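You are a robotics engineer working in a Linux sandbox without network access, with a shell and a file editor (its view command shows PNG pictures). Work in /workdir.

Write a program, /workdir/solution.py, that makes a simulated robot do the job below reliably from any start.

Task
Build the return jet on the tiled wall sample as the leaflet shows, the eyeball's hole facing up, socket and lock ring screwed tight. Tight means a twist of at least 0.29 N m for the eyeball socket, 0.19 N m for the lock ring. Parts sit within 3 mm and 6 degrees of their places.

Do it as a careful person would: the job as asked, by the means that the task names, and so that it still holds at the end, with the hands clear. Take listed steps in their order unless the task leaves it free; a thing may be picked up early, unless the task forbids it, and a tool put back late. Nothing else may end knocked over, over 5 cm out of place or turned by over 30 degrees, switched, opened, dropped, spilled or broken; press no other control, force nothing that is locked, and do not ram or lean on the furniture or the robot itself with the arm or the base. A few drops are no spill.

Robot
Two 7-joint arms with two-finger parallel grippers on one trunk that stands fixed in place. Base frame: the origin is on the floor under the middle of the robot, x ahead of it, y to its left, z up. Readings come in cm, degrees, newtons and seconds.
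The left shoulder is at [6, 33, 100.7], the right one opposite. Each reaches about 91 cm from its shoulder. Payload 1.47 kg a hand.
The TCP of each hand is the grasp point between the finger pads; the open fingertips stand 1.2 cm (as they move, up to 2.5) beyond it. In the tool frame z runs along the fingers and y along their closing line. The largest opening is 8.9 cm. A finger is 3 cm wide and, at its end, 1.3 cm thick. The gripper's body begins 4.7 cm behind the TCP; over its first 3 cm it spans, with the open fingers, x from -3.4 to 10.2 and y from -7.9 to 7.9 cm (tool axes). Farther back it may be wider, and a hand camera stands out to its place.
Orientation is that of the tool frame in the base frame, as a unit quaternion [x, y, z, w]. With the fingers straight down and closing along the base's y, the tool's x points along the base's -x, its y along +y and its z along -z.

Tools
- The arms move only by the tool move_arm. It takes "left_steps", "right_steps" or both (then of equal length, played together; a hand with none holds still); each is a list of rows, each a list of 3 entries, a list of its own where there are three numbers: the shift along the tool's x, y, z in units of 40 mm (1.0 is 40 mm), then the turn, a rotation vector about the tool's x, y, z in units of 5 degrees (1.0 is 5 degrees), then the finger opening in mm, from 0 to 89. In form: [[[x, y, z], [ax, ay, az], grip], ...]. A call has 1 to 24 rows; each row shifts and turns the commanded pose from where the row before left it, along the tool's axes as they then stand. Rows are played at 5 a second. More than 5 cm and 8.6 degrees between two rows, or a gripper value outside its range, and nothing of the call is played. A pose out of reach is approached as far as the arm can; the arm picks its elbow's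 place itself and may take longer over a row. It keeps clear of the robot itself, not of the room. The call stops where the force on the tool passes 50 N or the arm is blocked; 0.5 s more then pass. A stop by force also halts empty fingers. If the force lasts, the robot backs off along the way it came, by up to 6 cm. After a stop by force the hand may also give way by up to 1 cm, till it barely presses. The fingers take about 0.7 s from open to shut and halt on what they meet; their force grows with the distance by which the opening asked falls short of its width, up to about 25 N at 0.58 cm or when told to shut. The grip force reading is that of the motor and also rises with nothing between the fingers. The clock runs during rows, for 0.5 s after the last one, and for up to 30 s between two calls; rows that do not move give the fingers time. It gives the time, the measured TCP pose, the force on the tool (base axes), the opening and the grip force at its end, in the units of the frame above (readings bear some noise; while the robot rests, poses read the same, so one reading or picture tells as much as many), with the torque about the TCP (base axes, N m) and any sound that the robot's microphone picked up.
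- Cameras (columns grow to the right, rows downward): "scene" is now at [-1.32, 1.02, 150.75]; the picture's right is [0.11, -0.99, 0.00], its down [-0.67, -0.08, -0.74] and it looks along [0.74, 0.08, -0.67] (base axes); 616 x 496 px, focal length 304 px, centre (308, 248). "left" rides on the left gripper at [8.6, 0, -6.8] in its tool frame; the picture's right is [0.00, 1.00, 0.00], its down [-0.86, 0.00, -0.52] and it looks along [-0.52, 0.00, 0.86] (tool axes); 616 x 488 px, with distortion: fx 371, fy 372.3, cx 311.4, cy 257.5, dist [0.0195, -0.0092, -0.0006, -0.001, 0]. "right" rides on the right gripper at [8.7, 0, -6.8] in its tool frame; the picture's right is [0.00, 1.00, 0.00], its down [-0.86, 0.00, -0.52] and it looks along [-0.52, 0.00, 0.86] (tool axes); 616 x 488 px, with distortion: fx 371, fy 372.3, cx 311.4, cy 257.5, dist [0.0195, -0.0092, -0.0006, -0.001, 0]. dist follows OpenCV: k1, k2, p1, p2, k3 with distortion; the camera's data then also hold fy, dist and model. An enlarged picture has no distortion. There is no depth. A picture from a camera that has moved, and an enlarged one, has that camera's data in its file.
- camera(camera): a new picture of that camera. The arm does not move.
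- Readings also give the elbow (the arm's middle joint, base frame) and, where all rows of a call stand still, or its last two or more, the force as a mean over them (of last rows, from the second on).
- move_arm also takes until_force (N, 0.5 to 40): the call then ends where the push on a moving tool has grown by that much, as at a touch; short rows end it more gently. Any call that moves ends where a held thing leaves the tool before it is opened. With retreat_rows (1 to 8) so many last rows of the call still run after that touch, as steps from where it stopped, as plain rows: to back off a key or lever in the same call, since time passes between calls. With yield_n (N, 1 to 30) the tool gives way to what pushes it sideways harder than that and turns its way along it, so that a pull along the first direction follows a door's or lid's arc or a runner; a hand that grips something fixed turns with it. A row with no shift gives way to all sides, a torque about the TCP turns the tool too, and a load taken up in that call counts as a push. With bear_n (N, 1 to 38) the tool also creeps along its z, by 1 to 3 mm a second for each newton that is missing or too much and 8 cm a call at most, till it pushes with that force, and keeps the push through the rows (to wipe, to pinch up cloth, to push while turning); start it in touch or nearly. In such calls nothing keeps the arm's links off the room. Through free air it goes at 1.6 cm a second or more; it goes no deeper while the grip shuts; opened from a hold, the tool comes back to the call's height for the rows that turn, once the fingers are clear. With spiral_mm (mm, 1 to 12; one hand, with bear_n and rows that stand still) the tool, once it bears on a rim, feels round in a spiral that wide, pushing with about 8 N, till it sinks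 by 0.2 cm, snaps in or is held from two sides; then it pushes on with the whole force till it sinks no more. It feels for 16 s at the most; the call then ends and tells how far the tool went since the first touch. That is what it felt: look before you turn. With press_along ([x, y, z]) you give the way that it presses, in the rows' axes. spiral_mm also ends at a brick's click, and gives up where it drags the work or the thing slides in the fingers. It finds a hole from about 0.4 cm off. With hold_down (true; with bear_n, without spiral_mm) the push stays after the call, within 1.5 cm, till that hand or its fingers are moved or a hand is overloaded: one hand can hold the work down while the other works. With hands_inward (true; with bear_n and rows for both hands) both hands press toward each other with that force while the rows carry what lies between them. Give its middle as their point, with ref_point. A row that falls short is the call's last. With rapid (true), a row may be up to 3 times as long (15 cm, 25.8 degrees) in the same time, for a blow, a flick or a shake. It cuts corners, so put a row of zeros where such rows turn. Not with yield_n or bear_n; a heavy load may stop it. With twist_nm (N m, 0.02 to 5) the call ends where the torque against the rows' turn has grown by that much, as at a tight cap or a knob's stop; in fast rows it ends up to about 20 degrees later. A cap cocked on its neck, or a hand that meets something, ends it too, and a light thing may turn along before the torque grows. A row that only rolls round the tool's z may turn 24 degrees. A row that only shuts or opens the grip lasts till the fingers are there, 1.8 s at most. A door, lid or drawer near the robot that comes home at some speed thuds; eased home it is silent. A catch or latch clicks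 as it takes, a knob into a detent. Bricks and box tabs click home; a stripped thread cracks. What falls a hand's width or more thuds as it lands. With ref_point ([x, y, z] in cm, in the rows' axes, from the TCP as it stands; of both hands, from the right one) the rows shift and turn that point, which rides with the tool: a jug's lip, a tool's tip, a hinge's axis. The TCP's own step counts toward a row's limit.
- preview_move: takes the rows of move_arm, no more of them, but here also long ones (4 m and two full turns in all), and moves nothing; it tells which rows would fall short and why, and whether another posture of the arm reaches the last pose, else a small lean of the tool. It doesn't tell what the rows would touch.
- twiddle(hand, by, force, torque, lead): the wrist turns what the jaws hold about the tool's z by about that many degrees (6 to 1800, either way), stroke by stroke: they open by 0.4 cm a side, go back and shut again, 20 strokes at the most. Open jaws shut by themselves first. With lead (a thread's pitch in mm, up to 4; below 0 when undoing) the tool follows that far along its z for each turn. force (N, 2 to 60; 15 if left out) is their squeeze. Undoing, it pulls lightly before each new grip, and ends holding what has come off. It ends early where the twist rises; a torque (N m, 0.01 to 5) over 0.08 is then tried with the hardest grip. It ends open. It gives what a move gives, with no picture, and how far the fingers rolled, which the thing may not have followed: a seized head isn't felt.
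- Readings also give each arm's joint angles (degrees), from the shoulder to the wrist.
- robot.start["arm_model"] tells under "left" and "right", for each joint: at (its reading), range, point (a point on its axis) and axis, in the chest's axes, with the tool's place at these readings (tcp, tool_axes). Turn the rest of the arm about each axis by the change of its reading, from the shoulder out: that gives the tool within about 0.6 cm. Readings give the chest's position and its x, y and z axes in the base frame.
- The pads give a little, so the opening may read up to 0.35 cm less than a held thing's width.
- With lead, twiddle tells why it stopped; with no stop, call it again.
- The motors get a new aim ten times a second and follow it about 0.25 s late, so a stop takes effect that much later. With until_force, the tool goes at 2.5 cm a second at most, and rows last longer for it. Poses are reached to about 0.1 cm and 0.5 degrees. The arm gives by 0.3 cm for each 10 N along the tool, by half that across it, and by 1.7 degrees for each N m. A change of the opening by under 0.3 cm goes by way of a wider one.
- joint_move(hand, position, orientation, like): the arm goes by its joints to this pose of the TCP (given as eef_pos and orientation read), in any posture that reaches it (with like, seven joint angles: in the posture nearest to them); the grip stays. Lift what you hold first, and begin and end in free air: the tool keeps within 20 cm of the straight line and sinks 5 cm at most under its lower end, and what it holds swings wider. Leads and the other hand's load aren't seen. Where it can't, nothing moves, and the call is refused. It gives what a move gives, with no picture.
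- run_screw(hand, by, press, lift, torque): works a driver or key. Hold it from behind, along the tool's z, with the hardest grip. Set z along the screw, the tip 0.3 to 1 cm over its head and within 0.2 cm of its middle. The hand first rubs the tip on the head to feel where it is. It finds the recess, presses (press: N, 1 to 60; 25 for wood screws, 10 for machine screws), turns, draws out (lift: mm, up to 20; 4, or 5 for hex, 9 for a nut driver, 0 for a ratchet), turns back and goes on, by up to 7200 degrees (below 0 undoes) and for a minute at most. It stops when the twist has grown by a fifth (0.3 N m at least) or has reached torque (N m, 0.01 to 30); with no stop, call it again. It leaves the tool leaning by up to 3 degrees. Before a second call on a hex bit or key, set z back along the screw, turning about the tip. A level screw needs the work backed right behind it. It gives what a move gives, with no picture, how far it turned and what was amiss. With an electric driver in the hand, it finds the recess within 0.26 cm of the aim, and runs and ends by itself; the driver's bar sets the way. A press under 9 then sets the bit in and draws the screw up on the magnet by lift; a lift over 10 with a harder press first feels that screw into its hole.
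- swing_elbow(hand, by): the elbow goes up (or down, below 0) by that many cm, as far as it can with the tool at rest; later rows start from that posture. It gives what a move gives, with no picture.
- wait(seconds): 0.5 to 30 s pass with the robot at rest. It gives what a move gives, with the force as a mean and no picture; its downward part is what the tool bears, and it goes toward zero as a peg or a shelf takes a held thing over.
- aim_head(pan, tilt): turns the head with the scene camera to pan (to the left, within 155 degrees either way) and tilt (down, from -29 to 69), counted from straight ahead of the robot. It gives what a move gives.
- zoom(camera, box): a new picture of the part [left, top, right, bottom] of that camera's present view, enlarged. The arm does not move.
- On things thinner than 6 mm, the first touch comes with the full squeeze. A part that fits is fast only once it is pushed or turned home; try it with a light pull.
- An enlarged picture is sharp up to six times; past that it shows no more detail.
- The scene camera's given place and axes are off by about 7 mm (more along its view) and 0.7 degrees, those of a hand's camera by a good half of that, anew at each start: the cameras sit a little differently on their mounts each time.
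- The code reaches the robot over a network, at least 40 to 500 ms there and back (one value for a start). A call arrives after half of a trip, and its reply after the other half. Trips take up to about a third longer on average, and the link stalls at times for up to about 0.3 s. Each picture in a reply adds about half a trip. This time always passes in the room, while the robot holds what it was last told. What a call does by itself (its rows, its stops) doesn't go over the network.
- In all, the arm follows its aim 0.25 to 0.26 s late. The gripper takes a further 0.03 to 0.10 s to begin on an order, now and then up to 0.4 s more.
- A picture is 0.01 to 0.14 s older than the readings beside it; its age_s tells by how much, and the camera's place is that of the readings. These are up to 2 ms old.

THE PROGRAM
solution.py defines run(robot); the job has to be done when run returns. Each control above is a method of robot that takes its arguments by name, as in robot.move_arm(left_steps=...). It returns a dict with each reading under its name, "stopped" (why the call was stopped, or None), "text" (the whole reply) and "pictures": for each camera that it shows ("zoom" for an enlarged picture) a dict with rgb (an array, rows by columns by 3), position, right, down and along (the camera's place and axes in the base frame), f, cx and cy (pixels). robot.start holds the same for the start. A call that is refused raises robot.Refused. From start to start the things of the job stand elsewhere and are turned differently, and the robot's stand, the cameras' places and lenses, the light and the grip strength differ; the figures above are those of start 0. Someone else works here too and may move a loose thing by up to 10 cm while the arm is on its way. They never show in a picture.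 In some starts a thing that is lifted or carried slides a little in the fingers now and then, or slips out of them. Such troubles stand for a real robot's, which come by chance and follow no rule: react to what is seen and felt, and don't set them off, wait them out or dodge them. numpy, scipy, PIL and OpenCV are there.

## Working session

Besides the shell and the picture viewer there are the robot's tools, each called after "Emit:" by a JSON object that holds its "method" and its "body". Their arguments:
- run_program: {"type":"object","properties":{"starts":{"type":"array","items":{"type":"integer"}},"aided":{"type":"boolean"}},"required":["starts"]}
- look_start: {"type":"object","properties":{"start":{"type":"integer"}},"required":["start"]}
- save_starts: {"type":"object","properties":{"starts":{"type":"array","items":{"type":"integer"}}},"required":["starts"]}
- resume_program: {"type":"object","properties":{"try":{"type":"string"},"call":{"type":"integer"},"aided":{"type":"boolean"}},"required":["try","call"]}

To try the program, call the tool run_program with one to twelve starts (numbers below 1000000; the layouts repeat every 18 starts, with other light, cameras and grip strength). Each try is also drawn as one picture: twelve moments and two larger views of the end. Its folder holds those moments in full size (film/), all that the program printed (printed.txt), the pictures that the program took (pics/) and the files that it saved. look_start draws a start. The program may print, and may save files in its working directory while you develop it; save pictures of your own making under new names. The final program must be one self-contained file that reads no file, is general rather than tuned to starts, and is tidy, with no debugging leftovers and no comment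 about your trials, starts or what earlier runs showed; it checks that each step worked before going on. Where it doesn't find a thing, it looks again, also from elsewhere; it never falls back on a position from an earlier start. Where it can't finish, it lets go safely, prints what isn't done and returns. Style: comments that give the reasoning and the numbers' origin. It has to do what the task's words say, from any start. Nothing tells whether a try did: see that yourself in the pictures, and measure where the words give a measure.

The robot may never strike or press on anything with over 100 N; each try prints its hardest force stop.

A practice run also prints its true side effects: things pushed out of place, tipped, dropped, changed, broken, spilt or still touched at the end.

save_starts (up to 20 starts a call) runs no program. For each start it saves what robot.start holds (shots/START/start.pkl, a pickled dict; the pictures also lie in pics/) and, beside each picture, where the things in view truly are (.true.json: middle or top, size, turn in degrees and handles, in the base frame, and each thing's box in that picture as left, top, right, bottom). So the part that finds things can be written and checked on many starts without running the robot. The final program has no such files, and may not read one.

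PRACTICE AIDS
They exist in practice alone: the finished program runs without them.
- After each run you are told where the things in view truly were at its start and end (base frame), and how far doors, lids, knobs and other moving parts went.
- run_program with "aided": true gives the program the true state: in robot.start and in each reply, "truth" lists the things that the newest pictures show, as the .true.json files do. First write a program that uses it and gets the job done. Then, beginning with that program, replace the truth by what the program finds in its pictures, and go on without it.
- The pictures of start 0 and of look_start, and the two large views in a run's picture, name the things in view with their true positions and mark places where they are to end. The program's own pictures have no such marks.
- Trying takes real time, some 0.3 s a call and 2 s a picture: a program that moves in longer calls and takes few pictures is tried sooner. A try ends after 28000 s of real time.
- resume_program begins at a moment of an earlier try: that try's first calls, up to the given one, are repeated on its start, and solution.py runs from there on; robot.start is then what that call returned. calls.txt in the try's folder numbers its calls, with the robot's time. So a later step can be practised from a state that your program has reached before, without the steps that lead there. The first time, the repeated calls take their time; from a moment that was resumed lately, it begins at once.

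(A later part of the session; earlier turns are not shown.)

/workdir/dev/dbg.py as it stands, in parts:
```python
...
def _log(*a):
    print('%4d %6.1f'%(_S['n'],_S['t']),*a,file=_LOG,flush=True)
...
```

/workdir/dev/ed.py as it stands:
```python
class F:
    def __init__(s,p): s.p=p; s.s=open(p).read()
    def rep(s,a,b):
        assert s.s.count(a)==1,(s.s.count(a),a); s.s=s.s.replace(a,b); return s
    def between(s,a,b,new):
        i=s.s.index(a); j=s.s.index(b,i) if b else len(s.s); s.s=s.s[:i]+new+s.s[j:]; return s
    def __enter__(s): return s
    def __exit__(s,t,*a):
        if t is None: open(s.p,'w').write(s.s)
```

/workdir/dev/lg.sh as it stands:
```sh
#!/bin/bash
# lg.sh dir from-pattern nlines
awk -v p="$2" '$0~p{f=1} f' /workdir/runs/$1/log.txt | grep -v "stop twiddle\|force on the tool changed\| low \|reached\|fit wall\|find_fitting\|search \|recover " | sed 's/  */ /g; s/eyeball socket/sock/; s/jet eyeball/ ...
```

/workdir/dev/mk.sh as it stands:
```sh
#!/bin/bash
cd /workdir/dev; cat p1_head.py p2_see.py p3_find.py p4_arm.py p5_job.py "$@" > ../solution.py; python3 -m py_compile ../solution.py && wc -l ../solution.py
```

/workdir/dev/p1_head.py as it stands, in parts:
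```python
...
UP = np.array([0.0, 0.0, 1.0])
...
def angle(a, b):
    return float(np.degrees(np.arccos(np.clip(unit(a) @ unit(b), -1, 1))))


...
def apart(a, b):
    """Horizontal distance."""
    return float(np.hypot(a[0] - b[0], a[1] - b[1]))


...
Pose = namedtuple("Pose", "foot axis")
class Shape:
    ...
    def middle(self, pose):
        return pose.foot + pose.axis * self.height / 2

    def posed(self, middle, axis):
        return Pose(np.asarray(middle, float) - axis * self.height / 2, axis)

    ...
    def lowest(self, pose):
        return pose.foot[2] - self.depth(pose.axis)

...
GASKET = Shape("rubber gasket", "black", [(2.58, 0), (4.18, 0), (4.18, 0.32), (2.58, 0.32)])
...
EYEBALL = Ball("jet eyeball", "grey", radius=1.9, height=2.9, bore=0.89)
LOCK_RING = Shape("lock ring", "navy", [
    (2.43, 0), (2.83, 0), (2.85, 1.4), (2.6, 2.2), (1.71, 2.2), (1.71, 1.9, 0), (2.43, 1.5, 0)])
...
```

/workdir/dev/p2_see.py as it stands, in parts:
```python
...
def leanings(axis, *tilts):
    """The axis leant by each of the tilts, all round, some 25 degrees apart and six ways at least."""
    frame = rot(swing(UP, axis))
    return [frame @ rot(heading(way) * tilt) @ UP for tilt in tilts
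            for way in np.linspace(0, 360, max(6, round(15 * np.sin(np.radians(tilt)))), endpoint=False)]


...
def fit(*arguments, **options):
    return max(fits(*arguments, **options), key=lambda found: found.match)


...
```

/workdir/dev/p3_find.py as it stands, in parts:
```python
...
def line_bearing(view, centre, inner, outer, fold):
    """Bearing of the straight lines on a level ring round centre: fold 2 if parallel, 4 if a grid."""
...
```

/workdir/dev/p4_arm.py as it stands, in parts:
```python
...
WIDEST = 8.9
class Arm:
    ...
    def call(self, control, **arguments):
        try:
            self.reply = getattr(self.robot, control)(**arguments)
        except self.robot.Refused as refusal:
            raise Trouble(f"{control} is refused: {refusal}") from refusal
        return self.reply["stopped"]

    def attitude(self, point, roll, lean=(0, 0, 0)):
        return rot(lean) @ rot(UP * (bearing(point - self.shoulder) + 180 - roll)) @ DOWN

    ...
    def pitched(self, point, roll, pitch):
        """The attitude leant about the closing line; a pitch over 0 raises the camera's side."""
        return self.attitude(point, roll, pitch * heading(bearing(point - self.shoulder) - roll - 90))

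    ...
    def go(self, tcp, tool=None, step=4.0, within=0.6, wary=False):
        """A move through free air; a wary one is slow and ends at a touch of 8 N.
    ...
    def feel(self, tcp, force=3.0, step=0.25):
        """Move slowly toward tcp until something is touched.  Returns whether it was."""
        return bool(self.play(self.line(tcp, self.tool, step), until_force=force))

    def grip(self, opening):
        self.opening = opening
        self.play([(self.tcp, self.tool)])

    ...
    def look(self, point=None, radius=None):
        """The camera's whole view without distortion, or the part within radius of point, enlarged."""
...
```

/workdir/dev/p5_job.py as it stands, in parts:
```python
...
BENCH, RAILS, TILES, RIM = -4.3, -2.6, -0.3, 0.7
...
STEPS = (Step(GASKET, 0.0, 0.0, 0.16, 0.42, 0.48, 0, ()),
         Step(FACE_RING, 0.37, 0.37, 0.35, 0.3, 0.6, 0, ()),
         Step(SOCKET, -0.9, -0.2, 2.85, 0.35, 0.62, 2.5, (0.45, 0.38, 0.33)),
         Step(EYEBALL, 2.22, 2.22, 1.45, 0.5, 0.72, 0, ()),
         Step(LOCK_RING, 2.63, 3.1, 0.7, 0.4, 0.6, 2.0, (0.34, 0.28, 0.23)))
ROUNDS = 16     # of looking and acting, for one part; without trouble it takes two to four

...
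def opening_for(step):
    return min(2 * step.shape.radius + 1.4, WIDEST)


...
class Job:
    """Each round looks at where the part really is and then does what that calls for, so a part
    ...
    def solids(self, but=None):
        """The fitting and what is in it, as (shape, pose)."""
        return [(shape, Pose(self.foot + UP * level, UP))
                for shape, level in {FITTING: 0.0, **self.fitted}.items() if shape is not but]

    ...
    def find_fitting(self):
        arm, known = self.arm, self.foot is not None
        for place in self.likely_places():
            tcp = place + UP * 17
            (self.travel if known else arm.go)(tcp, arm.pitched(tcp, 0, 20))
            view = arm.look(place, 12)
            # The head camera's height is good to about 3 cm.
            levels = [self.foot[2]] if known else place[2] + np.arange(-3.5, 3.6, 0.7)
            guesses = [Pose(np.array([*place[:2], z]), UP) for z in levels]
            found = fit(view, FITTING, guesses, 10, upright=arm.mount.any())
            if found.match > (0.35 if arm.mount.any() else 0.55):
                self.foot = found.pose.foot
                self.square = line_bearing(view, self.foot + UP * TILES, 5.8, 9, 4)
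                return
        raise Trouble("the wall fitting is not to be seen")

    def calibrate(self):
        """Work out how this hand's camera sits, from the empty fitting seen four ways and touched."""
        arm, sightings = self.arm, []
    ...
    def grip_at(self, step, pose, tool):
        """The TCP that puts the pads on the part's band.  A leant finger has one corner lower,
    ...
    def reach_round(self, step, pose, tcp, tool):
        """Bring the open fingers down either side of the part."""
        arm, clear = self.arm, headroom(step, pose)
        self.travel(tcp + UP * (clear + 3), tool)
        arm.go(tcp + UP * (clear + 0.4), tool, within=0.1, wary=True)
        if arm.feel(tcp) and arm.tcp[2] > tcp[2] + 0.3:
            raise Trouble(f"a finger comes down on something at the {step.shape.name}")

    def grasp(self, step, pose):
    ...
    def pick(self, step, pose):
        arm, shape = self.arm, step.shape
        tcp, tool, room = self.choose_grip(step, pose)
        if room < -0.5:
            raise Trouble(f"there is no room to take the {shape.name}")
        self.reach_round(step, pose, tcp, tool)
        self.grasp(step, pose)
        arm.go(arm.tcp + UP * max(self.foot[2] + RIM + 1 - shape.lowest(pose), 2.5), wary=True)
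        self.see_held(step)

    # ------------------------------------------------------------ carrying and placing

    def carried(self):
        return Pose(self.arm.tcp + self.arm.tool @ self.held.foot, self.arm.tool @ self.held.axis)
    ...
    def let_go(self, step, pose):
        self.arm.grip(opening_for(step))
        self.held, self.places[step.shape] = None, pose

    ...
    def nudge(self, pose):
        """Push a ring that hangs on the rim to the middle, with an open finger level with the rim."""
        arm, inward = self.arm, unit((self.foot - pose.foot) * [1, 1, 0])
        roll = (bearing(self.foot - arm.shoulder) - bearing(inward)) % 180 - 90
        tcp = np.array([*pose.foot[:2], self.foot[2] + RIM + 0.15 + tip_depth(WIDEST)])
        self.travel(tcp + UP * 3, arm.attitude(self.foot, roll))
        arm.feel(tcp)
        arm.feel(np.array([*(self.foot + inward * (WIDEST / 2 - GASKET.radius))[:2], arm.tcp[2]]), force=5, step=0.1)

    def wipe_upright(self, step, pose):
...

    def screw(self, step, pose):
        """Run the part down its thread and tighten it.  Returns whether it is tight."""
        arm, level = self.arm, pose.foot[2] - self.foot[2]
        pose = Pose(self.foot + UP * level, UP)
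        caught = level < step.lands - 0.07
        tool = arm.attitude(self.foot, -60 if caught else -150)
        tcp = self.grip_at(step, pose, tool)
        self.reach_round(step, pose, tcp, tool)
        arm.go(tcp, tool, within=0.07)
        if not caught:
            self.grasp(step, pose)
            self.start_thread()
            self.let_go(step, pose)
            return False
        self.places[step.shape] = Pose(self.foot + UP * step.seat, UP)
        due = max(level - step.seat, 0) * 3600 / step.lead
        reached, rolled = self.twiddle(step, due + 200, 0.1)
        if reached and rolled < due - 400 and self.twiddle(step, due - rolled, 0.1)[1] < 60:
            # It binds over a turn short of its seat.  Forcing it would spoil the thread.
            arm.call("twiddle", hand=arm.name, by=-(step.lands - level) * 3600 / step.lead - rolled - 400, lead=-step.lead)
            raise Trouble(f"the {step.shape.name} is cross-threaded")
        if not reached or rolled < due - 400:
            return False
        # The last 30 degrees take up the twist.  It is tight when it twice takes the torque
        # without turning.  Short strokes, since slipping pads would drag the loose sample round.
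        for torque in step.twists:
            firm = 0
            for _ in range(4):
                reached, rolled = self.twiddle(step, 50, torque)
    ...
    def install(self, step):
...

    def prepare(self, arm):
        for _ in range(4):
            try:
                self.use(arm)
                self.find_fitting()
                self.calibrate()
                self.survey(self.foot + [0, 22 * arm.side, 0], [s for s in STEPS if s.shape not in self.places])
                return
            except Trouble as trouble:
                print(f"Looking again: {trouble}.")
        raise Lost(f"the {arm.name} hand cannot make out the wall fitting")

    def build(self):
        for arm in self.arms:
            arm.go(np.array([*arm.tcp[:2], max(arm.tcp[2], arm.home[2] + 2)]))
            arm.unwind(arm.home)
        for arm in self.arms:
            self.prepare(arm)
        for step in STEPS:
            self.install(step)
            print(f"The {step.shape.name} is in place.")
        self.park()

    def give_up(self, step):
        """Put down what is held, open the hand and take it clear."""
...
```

Emit:
{"method": "run_program", "body": {"starts": [17,11], "aided": true}}

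```text
start 17: the program ran to its end; ended at 674 s after 312 calls; force stops 0; side effects: none; picture: runs/025_start17/film.png
truly, at the start (base frame, cm): rubber gasket middle [61.4, 23.4, 75.9], turned -95.0 degrees; face ring middle [74.7, 21.4, 74.5], turned -110.0 degrees; jet eyeball middle [67.3, -17.4, 75.4], turned -107.0 degrees; eyeball socket middle [53.7, -21.9, 76.2], turned -96.0 degrees; lock ring middle [71.4, -28.2, 75.1], turned -106.0 degrees; scaled impeller middle [57.0, 82.0, 77.5], turned -90.0 degrees; scrap tray middle [70.5, 78.0, 75.7], turned -90.0 degrees; tiled wall sample middle [65.5, 0.0, 76.5], turned -90.0 degrees
truly, at the end (base frame, cm): rubber gasket middle [65.5, -0.1, 78.5], turned -114.0 degrees; face ring middle [65.5, 0.0, 79.2], turned -132.0 degrees; jet eyeball middle [65.5, 0.0, 82.0], turned -110.0 degrees; eyeball socket middle [65.5, 0.0, 79.6], turned 57.0 degrees; lock ring middle [65.5, 0.0, 82.0], turned -108.0 degrees; tiled wall sample middle [65.5, 0.0, 76.5], turned -90.0 degrees; gasket rest middle [61.4, 23.4, 74.8], turned -95.0 degrees; leaflet middle [96.7, -1.7, 87.3], turned -86.0 degrees
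Looking again: a move stopped in row 3 (left hand): the force on the tool changed by as much as was asked.
The rubber gasket is in place.
Looking again: the left hand does not get to [59.7 -5.8 93.7].
The face ring is in place.
The eyeball socket is in place.
Looking again: the jet eyeball is not where it was.
The jet eyeball is in place.
The lock ring is in place.

start 11: the program ran to its end; ended at 1127 s after 522 calls; force stops 0; side effects: none; picture: runs/025_start11/film.png
truly, at the start (base frame, cm): rubber gasket middle [58.1, 23.8, 75.9], turned -61.0 degrees; face ring middle [81.8, 20.2, 74.5], turned -78.0 degrees; jet eyeball middle [69.9, -19.7, 75.4], turned -87.0 degrees; eyeball socket middle [57.7, -23.5, 76.2], turned -63.0 degrees; lock ring middle [76.9, -23.1, 75.1], turned -94.0 degrees; gasket rest middle [58.1, 23.8, 74.8], turned -61.0 degrees; tiled wall sample middle [65.5, 0.0, 76.5], turned -90.0 degrees
truly, at the end (base frame, cm): rubber gasket middle [65.5, 0.2, 78.5], turned -80.0 degrees; face ring middle [65.5, 0.1, 79.2], turned -91.0 degrees; jet eyeball middle [65.5, 0.1, 81.9], turned -59.0 degrees; eyeball socket middle [65.5, 0.1, 79.6], turned -104.0 degrees; lock ring middle [65.5, 0.1, 82.0], turned -154.0 degrees; gasket rest middle [58.1, 23.8, 74.8], turned -61.0 degrees
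Looking again: dropped.
Looking again: the wall fitting is not to be seen.
Looking again: the wall fitting is not to be seen.
Looking again: the wall fitting is not to be seen.
Looking again: the wall fitting is not to be seen.
The rubber gasket is in place.
Looking again: dropped.
The face ring is in place.
Looking again: dropped.
Looking again: a move stopped in row 7 (right hand): the held thing left the tool.
The eyeball socket is in place.
Looking again: dropped.
The jet eyeball is in place.
Looking again: dropped.
The lock ring is in place.
```

```bash
cd /workdir/dev; D='awk {k=$1$2$3;if($2=="fit"&&k==p)next;p=k;print}'; ./lg.sh 025_start17 "FAKE" 30 | grep "TROUBLE\|set_down\|letgo\|grip\|elbow"; ./lg.sh 025_start17 "install jet" 70 | grep -v "held\|survey"| $D | head -24;  ./lg.sh 025_start17 "BALL CHECK" 70 | grep "fit\|wipe\|FINAL"; echo; awk '/DROPPED rubber/{f=1} /install face/{f=0} f' ../runs/025_start11/log.txt | grep -v "survey\|search\|stop\|grip" | sed 's/  */ /g' | cut -c1-130 | head -40
```

```text
83 grip [74.64 21.23 76.4 ] roll 0 lean 50.0 room 1.08
93 set_down face
100 !! TROUBLE the left hand does not get to [59.7 -5.8 93.7]
103 set_down face
108 letgo [-3.88 -5.63 3.61]
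109 grip [58.88 -6.91 79.51] roll 121 lean 0.0 room 2.43
113 grip [57.8 -7.17 80.38] roll -30 lean 70.0 room 1.36
124 set_down face
131 letgo [-4.62 6.62 2.92]
132 grip [58.7 6.52 79.51] roll -0 lean 0.0 room 2.76
137 grip [59. 6.51 79.51] roll 0 lean 0.0 room 2.63
200 === install ball
200 approach ball
200 grip [ 67.27 -17.36 77.37] roll -30 lean 0.0 room 1.63
203 !! TROUBLE the ball is not where it was
212 fit ball n1 0.96 mid [ 64.31 -21.47 75.48] tilt 0.1 TRUE [64.3, -21.5, 75.4] tilt 0
212 approach ball
212 grip [ 64.31 -21.47 77.42] roll 0 lean 0.0 room 1.76
215 fit ball n1 0.95 mid [ 64.28 -21.53 75.39] tilt 0.1 TRUE [64.3, -21.5, 75.4] tilt 0
215 pick ball
215 grip [ 64.34 -21.52 77.42] roll 0 lean 0.0 room 1.72
222 fit ball n1 0.96 mid [ 64.27 -21.81 81.36] tilt 0.2 TRUE [64.3, -21.8, 81.4] tilt 0
222 insert ball
228 fit ball n1 0.85 mid [65.42 0.01 84.96] tilt 55.6 TRUE [65.5, 0.0, 85.0] tilt 55
233 fit ball n1 0.93 mid [65.54 0.02 83.11] tilt 55.4 TRUE [65.6, 0.0, 83.1] tilt 55
234 letgo [0.03 0.02 3.37]
235 approach ball
235 grip [65.44 0.01 83.94] roll -0 lean 0.0 room -0.13
239 fit ball n1 0.75 mid [65.66 0.15 82.36] tilt 54.3 TRUE [65.5, 0.0, 82.0] tilt 48
239 wipe_upright ball
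244 approach ball
244 grip [65.53 -0.01 83.94] roll 0 lean 0.0 room -0.13
246 fit ball n1 0.76 mid [65.53 0.05 82. ] tilt 9.7 TRUE [65.5, 0.0, 82.0] tilt 9
246 wipe_upright ball
251 approach ball
296 fit ball n1 0.80 mid [65.45 -0.03 81.86] tilt 1.2 TRUE [65.5, 0.0, 82.0] tilt 1
296 fit ball n1 0.82 mid [65.45 -0.03 81.86] tilt 178.8 TRUE [65.5, 0.0, 82.0] tilt 1
296 fit ball n82 0.83 mid [65.45 -0.03 81.85] tilt 178.8 TRUE [65.5, 0.0, 82.0] tilt 1
296 wipe_upright ball
303 fit ball n1 0.83 mid [65.49 -0.01 81.95] tilt 1.2 TRUE [65.5, 0.0, 82.0] tilt 1
303 fit ball n1 0.83 mid [65.49 -0.01 81.95] tilt 178.8 TRUE [65.5, 0.0, 82.0] tilt 1
303 fit ball n82 0.84 mid [65.49 -0.01 81.95] tilt 178.8 TRUE [65.5, 0.0, 82.0] tilt 1
303 wipe_upright ball
310 fit ball n1 0.80 mid [65.42 -0.02 81.83] tilt 1.0 TRUE [65.5, 0.0, 82.0] tilt 0
310 fit ball n1 0.81 mid [65.42 -0.02 81.83] tilt 179.0 TRUE [65.5, 0.0, 82.0] tilt 0
310 fit ball n82 0.81 mid [65.42 -0.02 81.83] tilt 0.9 TRUE [65.5, 0.0, 82.0] tilt 0
312 FINAL [65.5, -0.1, 78.5] tilt 0 | [65.5, 0.0, 79.2] z[78.7, 79.8] tilt 0 | [65.5, 0.0, 79.6] z[77.4, 81.8] tilt 0 | [65.5, 0.0, 82.0] z[80.5, 83.4

 66 127.0 #### DROPPED rubber gasket (0.3, 0.9, 2.2) (0, 0, 0)
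 66 127.0 !! TROUBLE dropped
 66 127.0 recover rubber gasket left
 67 128.1 find_fitting left
 71 134.1 low wall fitting n1 0.31
 78 147.9 low wall fitting n1 0.28
 82 152.1 low wall fitting n1 0.31
 86 156.6 low wall fitting n1 0.30
 90 160.9 low wall fitting n1 0.30
 94 165.2 low wall fitting n1 0.29
 94 165.2 !! TROUBLE the wall fitting is not to be seen
 94 165.2 recover rubber gasket left
 95 167.1 find_fitting left
 97 168.3 low wall fitting n1 0.30
 104 180.8 low wall fitting n1 0.32
 108 185.2 low wall fitting n1 0.31
 112 189.6 low wall fitting n1 0.30
 116 193.9 low wall fitting n1 0.29
 120 198.3 low wall fitting n1 0.32
 120 198.3 !! TROUBLE the wall fitting is not to be seen
 120 198.3 recover rubber gasket left
 121 200.3 find_fitting left
 123 201.6 low wall fitting n1 0.29
 130 214.8 low wall fitting n1 0.30
 134 219.2 low wall fitting n1 0.32
 138 223.7 low wall fitting n1 0.29
 142 227.8 low wall fitting n1 0.31
 146 232.2 low wall fitting n1 0.32
 146 232.2 !! TROUBLE the wall fitting is not to be seen
 146 232.2 recover rubber gasket left
 147 234.1 find_fitting left
 149 235.3 low wall fitting n1 0.30
 156 248.0 low wall fitting n1 0.29
 160 252.2 low wall fitting n1 0.31
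 164 256.7 low wall fitting n1 0.31
 168 261.0 low wall fitting n1 0.31
 172 265.4 low wall fitting n1 0.30
 172 265.4 !! TROUBLE the wall fitting is not to be seen
 172 265.4 recover rubber gasket left
 173 267.4 find_fitting left
```

```bash
cd /workdir/dev; D='awk {k=$1$2$3;if($2=="fit"&&k==p)next;p=k;print}'; ./lg.sh 025_start11 "^ 173 " 300 | grep -v "held \[\|survey\|approach\| grip\|insert\|twiddle 50\|TROUBLE dropped\|start_thread" | $D | sed 's/mid \[[^]]*\] //' | cut -c1-75 | paste - - | column -t -s$'\t' | head -60; grep FINAL ../runs/025_start11/log.txt
```

```text
 522 1125.8 FINAL [65.5, 0.2, 78.5] z[78.3, 78.7] tilt 0 | [65.5, 0.1, 79.2] z[78.7, 79.8] tilt 0 | [65.5, 0.1, 79.6] z[77.4, 81.8] tilt 0 | [65.5, 0.1, 81.9] z[80.4, 83.4] tilt 1 | [65.5, 0.1, 82.0] z[80.9, 83.2] tilt 0bash: column: command not found
```

```bash
cd /workdir/dev; cat > sh.sh <<'E'
#!/bin/bash
# short log
/workdir/dev/lg.sh $1 "$2" 900 | grep -v "held \[\|survey\|approach\| grip\|insert\|twiddle 50\|TROUBLE dropped\|start_thread" | awk '$2=="fit"{ if($1!=c||$5>m){ if($1!=c&&b!="")print b; b=$0;m=$5;c=$1}; next} {if(b!="")print b; b="";c="";print}' | sed 's/mid \[[^]]*\] //; s/ fit / /; s/TRUE/T/' | cut -c1-90 | head -${3:-60}
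E
chmod +x sh.sh; ./sh.sh 025_start11 "^ 173 " 90
```

```text
190 gask n2 0.89 tilt 11.4 T [65.8, 1.0, 79.0] tilt 7
193 gask n82 0.85 tilt 7.4 T [65.8, 1.0, 79.0] tilt 7
193 nudge
202 gask n82 0.59 tilt 5.1 T [65.6, 0.2, 78.7] tilt 3
202 nudge
209 gask n82 0.57 tilt 174.8 T [65.5, 0.1, 78.7] tilt 3
209 nudge
218 gask n1 0.75 tilt 177.4 T [65.5, 0.1, 78.7] tilt 2
218 === install face
223 face n1 0.95 tilt 0.1 T [81.8, 20.2, 74.5] tilt 0
223 pick face
232 face n1 0.95 tilt 0.2 T [82.0, 20.1, 80.4] tilt 0
237 #### DROPPED face (-1, 3, 2.9) (0, 0, 0)
246 face n2 0.96 tilt 179.1 T [64.4, 3.3, 79.5] tilt 0
249 face n1 0.91 tilt 0.0 T [64.4, 3.3, 79.5] tilt 0
249 pick face
256 face n1 0.90 tilt 0.5 T [64.6, 3.5, 82.1] tilt 1
259 face n1 0.91 tilt 0.0 T [65.4, -0.1, 82.4] tilt 0
262 face n1 0.93 tilt 0.2 T [65.5, 0.0, 80.3] tilt 0
263 letgo [-0.01 0.04 0.76]
266 face n1 0.93 tilt 0.1 T [65.5, 0.1, 79.2] tilt 0
266 === install sock
272 sock n1 0.92 tilt 0.3 T [57.7, -23.5, 76.2] tilt 0
272 pick sock
280 sock n1 0.95 tilt 0.2 T [57.7, -23.5, 82.3] tilt 0
286 #### DROPPED sock (0.5, -4, 5) (0, 0, 0)
295 sock n82 0.50 tilt 121.7 T [58.1, -21.6, 76.7] tilt 77
305 sock n82 0.46 tilt 84.3 T [58.1, -21.6, 76.7] tilt 77
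310 sock n82 0.85 tilt 76.9 T [58.1, -21.6, 76.7] tilt 77
313 sock n1 0.83 tilt 76.8 T [58.1, -21.6, 76.7] tilt 77
313 pick sock
321 sock n1 0.82 tilt 76.7 T [58.1, -21.9, 82.7] tilt 77
321 set_down sock
325 sock n1 0.75 tilt 76.1 T [58.8, -6.7, 83.9] tilt 76
329 letgo [-6.74 -6.56 -0.09]
334 sock n1 0.92 tilt 0.3 T [58.7, -6.5, 80.2] tilt 0
334 pick sock
340 sock n1 0.90 tilt 0.2 T [58.8, -6.6, 82.5] tilt 0
342 stop move_arm stopped in row 7 (right hand): the held thing left the tool; the command
342 !! TROUBLE a move stopped in row 7 (right hand): the held thing left the tool
353 sock n82 0.86 tilt 15.1 T [60.1, -4.4, 80.7] tilt 15
356 sock n1 0.93 tilt 15.2 T [60.1, -4.4, 80.7] tilt 15
356 pick sock
362 sock n1 0.91 tilt 15.2 T [60.1, -4.3, 83.1] tilt 15
367 sock n1 0.91 tilt 0.5 T [65.5, -0.1, 83.4] tilt 0
372 sock n1 0.85 tilt 0.4 T [65.5, 0.1, 81.0] tilt 0
375 letgo [ 0.03 0.13 -0.38]
378 sock n1 0.88 tilt 0.2 T [65.5, 0.0, 80.1] tilt 0
378 screw sock
388 twiddle 1004.0379096999832 0.1 rolled 764.0 [65.54, 0.07, 82.05]
392 sock n1 0.82 tilt 0.3 T [65.5, 0.1, 79.6] tilt 0
392 === install ball
396 ball n1 0.97 tilt 0.1 T [70.7, -20.8, 75.4] tilt 0
396 pick ball
403 ball n1 0.98 tilt 0.3 T [70.8, -20.8, 81.5] tilt 0
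409 #### DROPPED ball (0, -10.3, 3) (0, 0, 0)
418 ball n2 0.94 tilt 179.7 T [65.5, -10.2, 79.5] tilt 0
421 ball n82 0.88 tilt 179.9 T [65.5, -10.2, 79.5] tilt 0
421 pick ball
430 ball n1 0.94 tilt 3.4 T [65.4, -10.2, 82.0] tilt 3
436 ball n1 0.92 tilt 3.2 T [65.5, 0.0, 85.1] tilt 3
441 ball n1 0.92 tilt 3.2 T [65.6, 0.1, 82.8] tilt 3
442 letgo [0.19 0.03 2.82]
447 ball n82 0.87 tilt 5.7 T [65.5, 0.1, 81.9] tilt 5
447 wipe_upright ball
454 ball n1 0.84 tilt 0.2 T [65.5, 0.1, 81.9] tilt 0
454 === install lock
458 lock n1 0.94 tilt 0.6 T [76.9, -23.1, 75.1] tilt 0
458 pick lock
465 lock n1 0.92 tilt 1.0 T [77.2, -23.0, 81.2] tilt 0
465 set_down lock
471 #### DROPPED lock (0, -1.5, 7.5) (0, 0, 0)
479 lock n164 0.92 tilt 43.5 T [65.3, -1.7, 82.6] tilt 43
482 lock n1 0.88 tilt 43.3 T [65.3, -1.7, 82.6] tilt 43
482 pick lock
490 lock n1 0.96 tilt 43.0 T [65.2, -1.7, 85.1] tilt 43
495 lock n1 0.82 tilt 0.3 T [65.3, 0.0, 85.4] tilt 0
498 lock n1 0.84 tilt 0.3 T [65.5, 0.1, 83.3] tilt 0
501 letgo [0. 0.01 3.06]
506 lock n1 0.84 tilt 0.1 T [65.5, 0.1, 82.4] tilt 0
506 screw lock
512 twiddle 836.0523622907357 0.1 rolled 541.0 [65.5, 0.1, 83.54]
518 lock n1 0.77 tilt 0.4 T [65.5, 0.1, 82.0] tilt 0
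522 FINAL [65.5, 0.2, 78.5] tilt 0 | [65.5, 0.1, 79.2] z[78.7, 79.8] tilt 0 | [65.5, 0.1, 
522 END cpu 181
```

```bash
cd /workdir/dev; grep -h elbow ../runs/02[345]*/log.txt | head -12 | cut -c1-150; python3 - <<'E'
from ed import F
with F('p5_job.py') as f:
    f.rep('''                self.square = line_bearing(view, self.foot + UP * TILES, 5.8, 9, 4)
                return
''','''                self.square = line_bearing(view, self.foot + UP * TILES, 5.8, 9, 4)
                return
            # A dropped ring can cover most of it; the rest is enough to see that it has not moved.
            if arm.mount.any() and found.match > 0.18 and apart(found.pose.foot, self.foot) < 0.4:
                return
''')
    f.rep('''        arm.feel(np.array([*(self.foot + inward * (WIDEST / 2 - GASKET.radius))[:2], arm.tcp[2]]), force=5, step=0.1)
''','''        # Past the middle by the recess's play of 0.1, so that it is sure to drop in.
        end = self.foot + inward * (arm.gap / 2 - GASKET.radius + 0.12)
        arm.feel(np.array([*end[:2], arm.tcp[2]]), force=4, step=0.1)
''')
    f.rep('''        arm, level = self.arm, pose.foot[2] - self.foot[2]
        pose = Pose(self.foot + UP * level, UP)
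        caught = level < step.lands - 0.07
        tool = arm.attitude(self.foot, -60 if caught else -150)
        tcp = self.grip_at(step, pose, tool)
        self.reach_round(step, pose, tcp, tool)
        arm.go(tcp, tool, within=0.07)
        if not caught:
            self.grasp(step, pose)
''','''        arm, level = self.arm, pose.foot[2] - self.foot[2]
        caught = level < step.lands - 0.07
        pose = self.straddle(step, level, -60 if caught else -150)
        if not caught:
            self.grasp(step, pose)
''')
    f.rep('''    def screw(self, step, pose):''','''    def straddle(self, step, level, roll):
        """Bring the open fingers round a part that stands on its thread at that level."""
        pose, tool = Pose(self.foot + UP * level, UP), self.arm.attitude(self.foot, roll)
        tcp = self.grip_at(step, pose, tool)
        self.reach_round(step, pose, tcp, tool)
        self.arm.go(tcp, tool, within=0.07)
        return pose

    def unscrew(self, step, by):
        self.arm.call("twiddle", hand=self.arm.name, by=-by, force=12, torque=0.7, lead=-step.lead)
        self.arm.grip(opening_for(step))

    def screw(self, step, pose):''')
    f.rep('''            arm.call("twiddle", hand=arm.name, by=-(step.lands - level) * 3600 / step.lead - rolled - 400, lead=-step.lead)
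''','''            self.unscrew(step, (step.lands - level) * 3600 / step.lead + rolled + 200)
''')
    f.rep('''        arm, level = self.arm, pose.foot[2] - self.foot[2]
        caught''','''        level = pose.foot[2] - self.foot[2]
        caught''')
    f.rep('''    def prepare(self, arm):''','''    def eyeball_is_askew(self):
        """Whether it is seen to have rolled under the lock ring."""
        view = self.arm.look(self.foot + UP * 4, 4)
        guesses = [EYEBALL.posed(self.foot + UP * (BALL.seat + EYEBALL.height / 2), axis)
                   for axis in (UP, *leanings(UP, 8, 16, 24))]
        found = fit(view, EYEBALL, guesses, 0.3, self.solids(but=EYEBALL))
        return found.match < BALL.match - 0.15 or angle(found.pose.axis, UP) > 4

    def free_eyeball(self):
        """Slacken the lock ring by half a turn, set the eyeball upright, and tighten again."""
        self.straddle(LOCK, LOCK.seat, 60)
        self.unscrew(LOCK, 180)
        self.fitted[LOCK_RING] += LOCK.lead / 20
        for step in (BALL, LOCK):
            self.places[step.shape] = Pose(self.foot + UP * self.fitted.pop(step.shape), UP)
            self.install(step)

    def prepare(self, arm):''')
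    f.rep('''            print(f"The {step.shape.name} is in place.")
''','''            print(f"The {step.shape.name} is in place.")
        if self.eyeball_is_askew():
            self.free_eyeball()
''')
    f.rep('''ROUNDS = 16''','''BALL, LOCK = STEPS[3:]
ROUNDS = 16''')
E
cat > x4.py <<'E'
# the ball is let in tilted and accepted so, to try the final check
_hold=Job.holding
def _h(self,step,level,roll):
    if step.shape is EYEBALL:
        tool=self.arm.pitched(self.foot,0,_T)
        return self.foot + UP * (level + step.shape.height / 2) - tool @ step.shape.middle(self.held), tool
    return _hold(self,step,level,roll)
Job.holding=_h
_ri=Job.roll_to_insert
Job.roll_to_insert=lambda s,st: 0 if st.shape is EYEBALL else _ri(s,st)
class _Skip(Exception): pass
_w=Job.wipe_upright
def _wi(self,step,pose):
    if LOCK_RING not in self.fitted: raise _Skip
    _w(self,step,pose)
Job.wipe_upright=_wi
_i2=Job.install
def _in(self,step):
    try: _i2(self,step)
    except _Skip: del self.places[EYEBALL]; self.fitted[EYEBALL]=step.seat; _log('#### SKIPPED')
Job.install=_in
_run4=run
def run(robot):
    global _T
    _T=20 if robot.start['left_eef_pos'][0]>44 else 11
    _run4(robot)
E
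./mk.sh dbg.py x4.py
```

```text
   1    0.8     elbow move_arm [5.88, -48.05, 126.5] [76.2, -37.2, -42.0, 118.6, -23.9, 90.8, -139.8]
   1    1.0     elbow move_arm [8.11, -43.6, 128.32] [81.4, -26.8, -46.7, 115.1, -19.2, 84.2, -140.0]
   1    0.8     elbow move_arm [5.88, -48.05, 126.5] [76.2, -37.2, -42.0, 118.6, -23.9, 90.8, -139.8]
   1    1.2     elbow move_arm [7.41, -45.25, 127.48] [80.1, -30.7, -45.4, 117.1, -21.4, 85.7, -139.4]
   1    1.0     elbow move_arm [7.83, -45.68, 127.8] [81.2, -31.4, -46.2, 117.1, -22.2, 85.9, -138.9]
 158  258.8     elbow swing_elbow [3.32, -33.05, 130.08] [2.7, -15.4, -2.2, 118.2, -1.1, 77.2, 0.6]
1430 ../solution.py
```

Emit:
{"method": "run_program", "body": {"starts": [3,13], "aided": true}}

```text
start 3: the program ran to its end; ended at 603 s after 244 calls; force stops 0; side effects: none; picture: runs/026_start3/film.png
truly, at the start (base frame, cm): rubber gasket middle [63.0, 27.0, 75.9], turned -94.0 degrees; face ring middle [80.1, 22.4, 74.5], turned -71.0 degrees; jet eyeball middle [69.1, -16.7, 75.4], turned -60.0 degrees; eyeball socket middle [56.5, -20.4, 76.2], turned -113.0 degrees; lock ring middle [68.4, -27.9, 75.1], turned -69.0 degrees; gasket rest middle [63.0, 27.0, 74.8], turned -94.0 degrees; tiled wall sample middle [65.5, 0.0, 76.5], turned -90.0 degrees
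truly, at the end (base frame, cm): rubber gasket middle [65.4, 1.0, 78.5], turned -114.0 degrees; face ring middle [65.3, 1.0, 79.2], turned -89.0 degrees; jet eyeball middle [65.3, 1.1, 81.9], turned -88.0 degrees; eyeball socket middle [65.3, 1.1, 79.6], turned 42.0 degrees; lock ring middle [65.3, 1.1, 82.0], turned -72.0 degrees; gasket rest middle [63.1, 27.1, 74.8], turned -94.0 degrees
The rubber gasket is in place.
The face ring is in place.
The eyeball socket is in place.
The jet eyeball is in place.
The lock ring is in place.
Looking again: a move stopped in row 3 (right hand): the held thing left the tool.

start 13: the program ran to its end; ended at 718 s after 286 calls; force stops 0; side effects: none; picture: runs/026_start13/film.png
truly, at the start (base frame, cm): rubber gasket middle [63.4, 20.0, 75.9], turned -94.0 degrees; face ring middle [75.8, 26.5, 74.5], turned -102.0 degrees; jet eyeball middle [70.1, -25.7, 75.4], turned -100.0 degrees; eyeball socket middle [54.0, -18.4, 76.2], turned -108.0 degrees; lock ring middle [80.2, -20.6, 75.1], turned -88.0 degrees; tiled wall sample middle [65.5, 0.0, 76.5], turned -90.0 degrees; gasket rest middle [63.4, 20.0, 74.8], turned -94.0 degrees
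truly, at the end (base frame, cm): rubber gasket middle [66.8, 1.3, 78.5], turned -115.0 degrees; face ring middle [66.7, 1.2, 79.2], turned -131.0 degrees; jet eyeball middle [66.7, 1.2, 81.9], turned -82.0 degrees; eyeball socket middle [66.7, 1.2, 79.6], turned 36.0 degrees; lock ring middle [66.7, 1.2, 82.0], turned -95.0 degrees; gasket rest middle [63.4, 20.0, 74.8], turned -94.0 degrees
The rubber gasket is in place.
The face ring is in place.
The eyeball socket is in place.
The jet eyeball is in place.
The lock ring is in place.
Looking again: the jet eyeball is not where it was.
```

```bash
cd /workdir/dev; for r in 026_start3 026_start13; do awk '/SKIPPED/{f=1} f' ../runs/$r/log.txt | grep -v " low \|survey\|approach\| grip\|held \[\|reached\|force on the tool ch" | awk '$3=="fit"{k=$1$4$5; if(k==p)next; p=k} {print}' | sed 's/  */ /g; s/foot z [0-9.]* //; s/ z\[[^]]*\]//' | cut -c1-150 | awk '/screw lock/{g=1} g' | head -42; echo; done
```

```text
 185 395.4 screw lock ring right
 192 443.6 stop twiddle the twist at the wrist rose to the torque asked for
 192 443.6 twiddle 773.5103121906184 0.1 rolled 541.0 [65.48, -0.02, 83.48]
 193 455.5 stop twiddle the twist at the wrist rose to the torque asked for
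 193 455.5 twiddle 50 0.34 rolled 2.0 [65.48, -0.01, 83.5]
 194 467.1 stop twiddle the twist at the wrist rose to the torque asked for
 194 467.1 twiddle 50 0.34 rolled 0.0 [65.47, -0.03, 83.54]
 198 473.2 fit lock ring n1 0.89 mid [65.49 0. 81.99] tilt 0.1 TRUE [65.5, 0.0, 82.0] tilt 0
 198 473.2 fit wall fitting n1 0.96 mid [65.52 -0.01 78.65] tilt 0.0 
 199 473.2 fit jet eyeball n19 0.97 mid [65.5 -0.02 81.92] tilt 21.6 TRUE [65.5, 0.0, 82.0] tilt 21
 205 493.5 twiddle -180 0.7 rolled -180.0 [65.43, 0.01, 83.58]
 206 494.2 === install jet eyeball
 207 496.6 stop move_arm stopped in row 3 (right hand): the held thing left the tool; the commanded pose is now the measured one
 207 496.6 !! TROUBLE a move stopped in row 3 (right hand): the held thing left the tool
 207 496.6 recover jet eyeball right
 208 497.4 stop move_arm stopped in row 1 (right hand): the held thing left the tool; the commanded pose is now the measured one
 208 497.4 find_fitting right
 211 502.6 fit wall fitting n1 0.67 mid [65.32 1.05 78.65] tilt 0.0 
 211 502.6 search jet eyeball right
 215 505.2 fit jet eyeball n2 0.57 mid [64.83 0.79 81.83] tilt 6.3 TRUE [65.3, 1.1, 82.0] tilt 26
 218 516.2 fit jet eyeball n1 0.86 mid [65.28 1.05 81.9 ] tilt 26.4 TRUE [65.3, 1.1, 82.0] tilt 26
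 218 516.2 fit wall fitting n1 0.93 mid [65.32 1.08 78.65] tilt 0.0 
 218 516.2 wipe_upright jet eyeball right
 225 536.2 fit jet eyeball n1 0.79 mid [65.39 1.06 81.95] tilt 0.3 TRUE [65.3, 1.1, 81.9] tilt 0
 225 536.2 fit wall fitting n1 0.91 mid [65.36 1.05 78.65] tilt 0.0 
 225 536.2 === install lock ring
 227 544.0 fit lock ring n1 0.85 mid [65.35 1.05 82.11] tilt 0.1 TRUE [65.3, 1.1, 82.1] tilt 0
 227 544.0 fit wall fitting n1 0.93 mid [65.36 1.06 78.65] tilt 0.0 
 227 544.0 screw lock ring right
 234 568.9 stop twiddle the twist at the wrist rose to the torque asked for
 234 568.9 twiddle 359.21490202633834 0.1 rolled 159.0 [65.34, 1.04, 83.37]
 235 580.9 stop twiddle the twist at the wrist rose to the torque asked for
 235 580.9 twiddle 50 0.34 rolled 2.0 [65.33, 1.04, 83.39]
 236 592.6 stop twiddle the twist at the wrist rose to the torque asked for
 236 592.6 twiddle 50 0.34 rolled 1.0 [65.33, 1.05, 83.42]
 240 596.8 fit lock ring n1 0.92 mid [65.31 1.05 82.03] tilt 0.2 TRUE [65.3, 1.1, 82.0] tilt 0
 240 596.8 fit wall fitting n1 0.93 mid [65.33 1.04 78.65] tilt 0.0 
 244 602.8 FINAL [65.4, 1.0, 78.5] tilt 0 | [65.3, 1.0, 79.2] z[78.7, 79.8] tilt 0 | [65.3, 1.1, 79.6] z[77.4, 81.8] tilt 0 | [65.3, 1.1, 81.9] z[80.5
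 244 602.8 END cpu 64

 218 482.6 screw lock ring right
 228 536.0 stop twiddle the twist at the wrist rose to the torque asked for
 228 536.0 twiddle 682.8567953079532 0.1 rolled 541.0 [65.49, -0.07, 83.51]
 229 548.3 stop twiddle the twist at the wrist rose to the torque asked for
 229 548.3 twiddle 50 0.34 rolled 1.0 [65.47, -0.05, 83.53]
 230 560.3 stop twiddle the twist at the wrist rose to the torque asked for
 230 560.3 twiddle 50 0.34 rolled 1.0 [65.47, 0.01, 83.57]
 234 567.6 fit lock ring n1 0.85 mid [65.47 -0.01 81.95] tilt 0.2 TRUE [65.5, 0.0, 82.0] tilt 0
 234 567.6 fit wall fitting n1 0.97 mid [65.51 0.01 78.66] tilt 0.0 
 235 567.6 fit jet eyeball n19 0.99 mid [65.5 -0.01 81.92] tilt 16.1 TRUE [65.5, 0.0, 82.0] tilt 16
 245 595.1 twiddle -180 0.7 rolled -180.0 [65.38, 0.17, 83.47]
 246 596.1 === install jet eyeball
 248 598.1 !! TROUBLE the jet eyeball is not where it was
 248 598.1 recover jet eyeball right
 249 605.3 find_fitting right
 252 610.6 fit wall fitting n1 0.68 mid [66.69 1.23 78.66] tilt 0.0 
 252 610.6 search jet eyeball right
 256 614.7 fit jet eyeball n2 0.80 mid [66.15 1.23 81.67] tilt 0.5 TRUE [66.7, 1.2, 82.0] tilt 23
 259 628.8 fit jet eyeball n1 0.92 mid [66.68 1.27 81.92] tilt 23.5 TRUE [66.7, 1.2, 82.0] tilt 23
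 259 628.8 fit wall fitting n1 0.97 mid [66.71 1.26 78.66] tilt 0.0 
 259 628.8 wipe_upright jet eyeball right
 266 643.9 fit jet eyeball n1 0.85 mid [66.71 1.26 81.93] tilt 0.4 TRUE [66.7, 1.2, 81.9] tilt 0
 266 643.9 fit wall fitting n1 0.97 mid [66.7 1.25 78.66] tilt 0.0 
 266 643.9 === install lock ring
 268 651.1 fit lock ring n1 0.87 mid [66.7 1.25 82.08] tilt 0.0 TRUE [66.7, 1.2, 82.1] tilt 0
 268 651.1 fit wall fitting n1 0.96 mid [66.74 1.25 78.66] tilt 0.0 
 268 651.1 screw lock ring right
 276 680.6 stop twiddle the twist at the wrist rose to the torque asked for
 276 680.6 twiddle 271.33565960416263 0.1 rolled 153.0 [66.69, 1.21, 83.44]
 277 692.6 stop twiddle the twist at the wrist rose to the torque asked for
 277 692.6 twiddle 50 0.34 rolled 1.0 [66.68, 1.21, 83.46]
 278 704.6 stop twiddle the twist at the wrist rose to the torque asked for
 278 704.6 twiddle 50 0.34 rolled 1.0 [66.73, 1.19, 83.48]
 282 711.2 fit lock ring n1 0.81 mid [66.66 1.23 81.99] tilt 0.2 TRUE [66.7, 1.2, 82.0] tilt 0
 282 711.2 fit wall fitting n1 0.97 mid [66.7 1.25 78.66] tilt 0.0 
 286 717.8 FINAL [66.8, 1.3, 78.5] tilt 0 | [66.7, 1.2, 79.2] z[78.7, 79.8] tilt 0 | [66.7, 1.2, 79.6] z[77.4, 81.8] tilt 0 | [66.7, 1.2, 81.9] z[80.5
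 286 717.8 END cpu 62
```

```bash
cd /workdir/dev; python3 - <<'E'
from ed import F
with F('p5_job.py') as f:
    f.rep('''        self.arm.grip(opening_for(step))

    def screw''','''        self.arm.grip(opening_for(step))
        self.arm.go(self.arm.tcp + UP * 5, wary=True)

    def screw''')
    f.rep('''        arm.go(arm.tcp + UP * max(self.foot[2] + RIM + 1 - shape.lowest(pose), 2.5), wary=True)
''','''        try:
            arm.go(arm.tcp + UP * max(self.foot[2] + RIM + 1 - shape.lowest(pose), 2.5), wary=True)
        except Trouble:
            self.let_go(step, pose)     # it is caught, and would take the sample along
            raise
''')
E
./mk.sh dbg.py
```

```text
1409 ../solution.py
```

Emit:
{"method": "run_program", "body": {"starts": [19,23,24,27,30,33], "aided": true}}

```text
start 19: the program ran to its end; ended at 547 s after 246 calls; force stops 0; side effects: none; picture: runs/027_start19/film.png
truly, at the start (base frame, cm): rubber gasket middle [62.1, 22.7, 75.9], turned -83.0 degrees; face ring middle [81.8, 17.8, 74.5], turned -95.0 degrees; jet eyeball middle [66.4, -16.9, 75.4], turned -62.0 degrees; eyeball socket middle [58.3, -20.9, 76.2], turned -89.0 degrees; lock ring middle [77.2, -24.7, 75.1], turned -90.0 degrees; gasket rest middle [62.1, 22.7, 74.8], turned -83.0 degrees; tiled wall sample middle [65.5, 0.0, 76.5], turned -90.0 degrees
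truly, at the end (base frame, cm): rubber gasket middle [65.6, -0.1, 78.5], turned -101.0 degrees; face ring middle [65.6, 0.0, 79.2], turned -113.0 degrees; jet eyeball middle [65.6, 0.0, 81.9], turned -59.0 degrees; eyeball socket middle [65.6, 0.0, 79.6], turned 48.0 degrees; lock ring middle [65.6, 0.0, 82.0], turned -87.0 degrees; gasket rest middle [62.1, 22.7, 74.8], turned -83.0 degrees
The rubber gasket is in place.
The face ring is in place.
The eyeball socket is in place.
Looking again: the jet eyeball is not where it was.
The jet eyeball is in place.
The lock ring is in place.

start 23: the program ran to its end; ended at 522 s after 227 calls; force stops 0; side effects: none; picture: runs/027_start23/film.png
truly, at the start (base frame, cm): rubber gasket middle [59.5, 25.6, 75.9], turned -87.0 degrees; face ring middle [77.1, 24.9, 74.5], turned -67.0 degrees; jet eyeball middle [67.1, -20.2, 75.4], turned -124.0 degrees; eyeball socket middle [57.8, -18.0, 76.2], turned -120.0 degrees; lock ring middle [79.0, -25.3, 75.1], turned -100.0 degrees; scaled impeller middle [57.0, 82.0, 77.5], turned -90.0 degrees; scrap tray middle [70.5, 78.0, 75.7], turned -90.0 degrees; tiled wall sample middle [65.5, 0.0, 76.5], turned -90.0 degrees
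truly, at the end (base frame, cm): rubber gasket middle [65.5, -0.1, 78.5], turned -109.0 degrees; face ring middle [65.5, 0.0, 79.2], turned -89.0 degrees; jet eyeball middle [65.5, 0.0, 81.9], turned -108.0 degrees; eyeball socket middle [65.5, 0.0, 79.6], turned 27.0 degrees; lock ring middle [65.5, 0.0, 82.0], turned -98.0 degrees; gasket rest middle [59.5, 25.7, 74.8], turned -87.0 degrees
The rubber gasket is in place.
The face ring is in place.
The eyeball socket is in place.
The jet eyeball is in place.
The lock ring is in place.

start 24: the program ran to its end; ended at 552 s after 233 calls; force stops 0; side effects: none; picture: runs/027_start24/film.png
truly, at the start (base frame, cm): rubber gasket middle [58.1, 18.7, 75.9], turned -88.0 degrees; face ring middle [81.9, 19.8, 74.5], turned -106.0 degrees; jet eyeball middle [69.7, -15.0, 75.4], turned -103.0 degrees; eyeball socket middle [59.8, -18.7, 76.2], turned -81.0 degrees; lock ring middle [69.8, -28.0, 75.1], turned -56.0 degrees; gasket rest middle [58.1, 18.7, 74.8], turned -88.0 degrees; tiled wall sample middle [65.5, 0.0, 76.5], turned -90.0 degrees
truly, at the end (base frame, cm): rubber gasket middle [65.5, -0.1, 78.5], turned -101.0 degrees; face ring middle [65.5, -0.1, 79.2], turned -125.0 degrees; jet eyeball middle [65.5, 0.0, 81.9], turned -94.0 degrees; eyeball socket middle [65.5, 0.0, 79.6], turned 63.0 degrees; lock ring middle [65.5, 0.0, 82.0], turned -78.0 degrees; gasket rest middle [58.1, 18.7, 74.8], turned -88.0 degrees
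The rubber gasket is in place.
The face ring is in place.
The eyeball socket is in place.
The jet eyeball is in place.
The lock ring is in place.

start 27: the program ran to its end; ended at 681 s after 264 calls; force stops 0; side effects: none; picture: runs/027_start27/film.png
truly, at the start (base frame, cm): rubber gasket middle [57.0, 19.3, 75.9], turned -102.0 degrees; face ring middle [73.6, 23.8, 74.5], turned -128.0 degrees; jet eyeball middle [70.9, -23.5, 75.4], turned -63.0 degrees; eyeball socket middle [62.0, -21.5, 76.2], turned -117.0 degrees; lock ring middle [80.5, -17.1, 75.1], turned -78.0 degrees; gasket rest middle [57.0, 19.3, 74.8], turned -102.0 degrees; tiled wall sample middle [65.5, 0.0, 76.5], turned -90.0 degrees
truly, at the end (base frame, cm): rubber gasket middle [65.5, -0.1, 78.5], turned -117.0 degrees; face ring middle [65.4, 0.1, 79.2], turned -150.0 degrees; jet eyeball middle [65.5, 0.0, 82.0], turned -41.0 degrees; eyeball socket middle [65.5, 0.0, 79.6], turned 36.0 degrees; lock ring middle [65.5, 0.0, 82.0], turned -78.0 degrees; gasket rest middle [57.0, 19.3, 74.8], turned -102.0 degrees
The rubber gasket is in place.
The face ring is in place.
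The eyeball socket is in place.
The jet eyeball is in place.
The lock ring is in place.

start 30: the program ran to its end; ended at 523 s after 235 calls; force stops 0; side effects: none; picture: runs/027_start30/film.png
truly, at the start (base frame, cm): rubber gasket middle [60.3, 21.0, 75.9], turned -84.0 degrees; face ring middle [83.9, 23.1, 74.5], turned -100.0 degrees; jet eyeball middle [67.9, -17.3, 75.4], turned -56.0 degrees; eyeball socket middle [59.9, -21.2, 76.2], turned -78.0 degrees; lock ring middle [75.4, -23.6, 75.1], turned -80.0 degrees; gasket rest middle [60.3, 21.0, 74.8], turned -84.0 degrees; tiled wall sample middle [65.5, 0.0, 76.5], turned -90.0 degrees
truly, at the end (base frame, cm): rubber gasket middle [65.4, -0.1, 78.5], turned -100.0 degrees; face ring middle [65.4, 0.0, 79.2], turned -121.0 degrees; jet eyeball middle [65.5, 0.0, 81.9], turned -46.0 degrees; eyeball socket middle [65.5, 0.0, 79.6], turned 68.0 degrees; lock ring middle [65.5, 0.0, 82.0], turned 119.0 degrees; gasket rest middle [60.3, 21.0, 74.8], turned -84.0 degrees
The rubber gasket is in place.
The face ring is in place.
The eyeball socket is in place.
The jet eyeball is in place.
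The lock ring is in place.

start 33: the program ran to its end; ended at 496 s after 205 calls; force stops 0; side effects: none; picture: runs/027_start33/film.png
truly, at the start (base frame, cm): rubber gasket middle [57.5, 19.3, 75.9], turned -92.0 degrees; face ring middle [76.8, 20.8, 74.5], turned -84.0 degrees; jet eyeball middle [67.0, -15.5, 75.4], turned -114.0 degrees; eyeball socket middle [56.8, -18.4, 76.2], turned -96.0 degrees; lock ring middle [73.6, -24.2, 75.1], turned -97.0 degrees; gasket rest middle [57.5, 19.3, 74.8], turned -92.0 degrees; tiled wall sample middle [65.5, 0.0, 76.5], turned -90.0 degrees
truly, at the end (base frame, cm): rubber gasket middle [65.5, -0.1, 78.5], turned -106.0 degrees; face ring middle [65.6, -0.1, 79.2], turned -103.0 degrees; jet eyeball middle [65.5, 0.0, 81.9], turned -104.0 degrees; eyeball socket middle [65.5, 0.0, 79.6], turned 55.0 degrees; lock ring middle [65.5, 0.0, 82.0], turned 176.0 degrees; gasket rest middle [57.5, 19.4, 74.8], turned -92.0 degrees
The rubber gasket is in place.
The face ring is in place.
The eyeball socket is in place.
The jet eyeball is in place.
The lock ring is in place.
```

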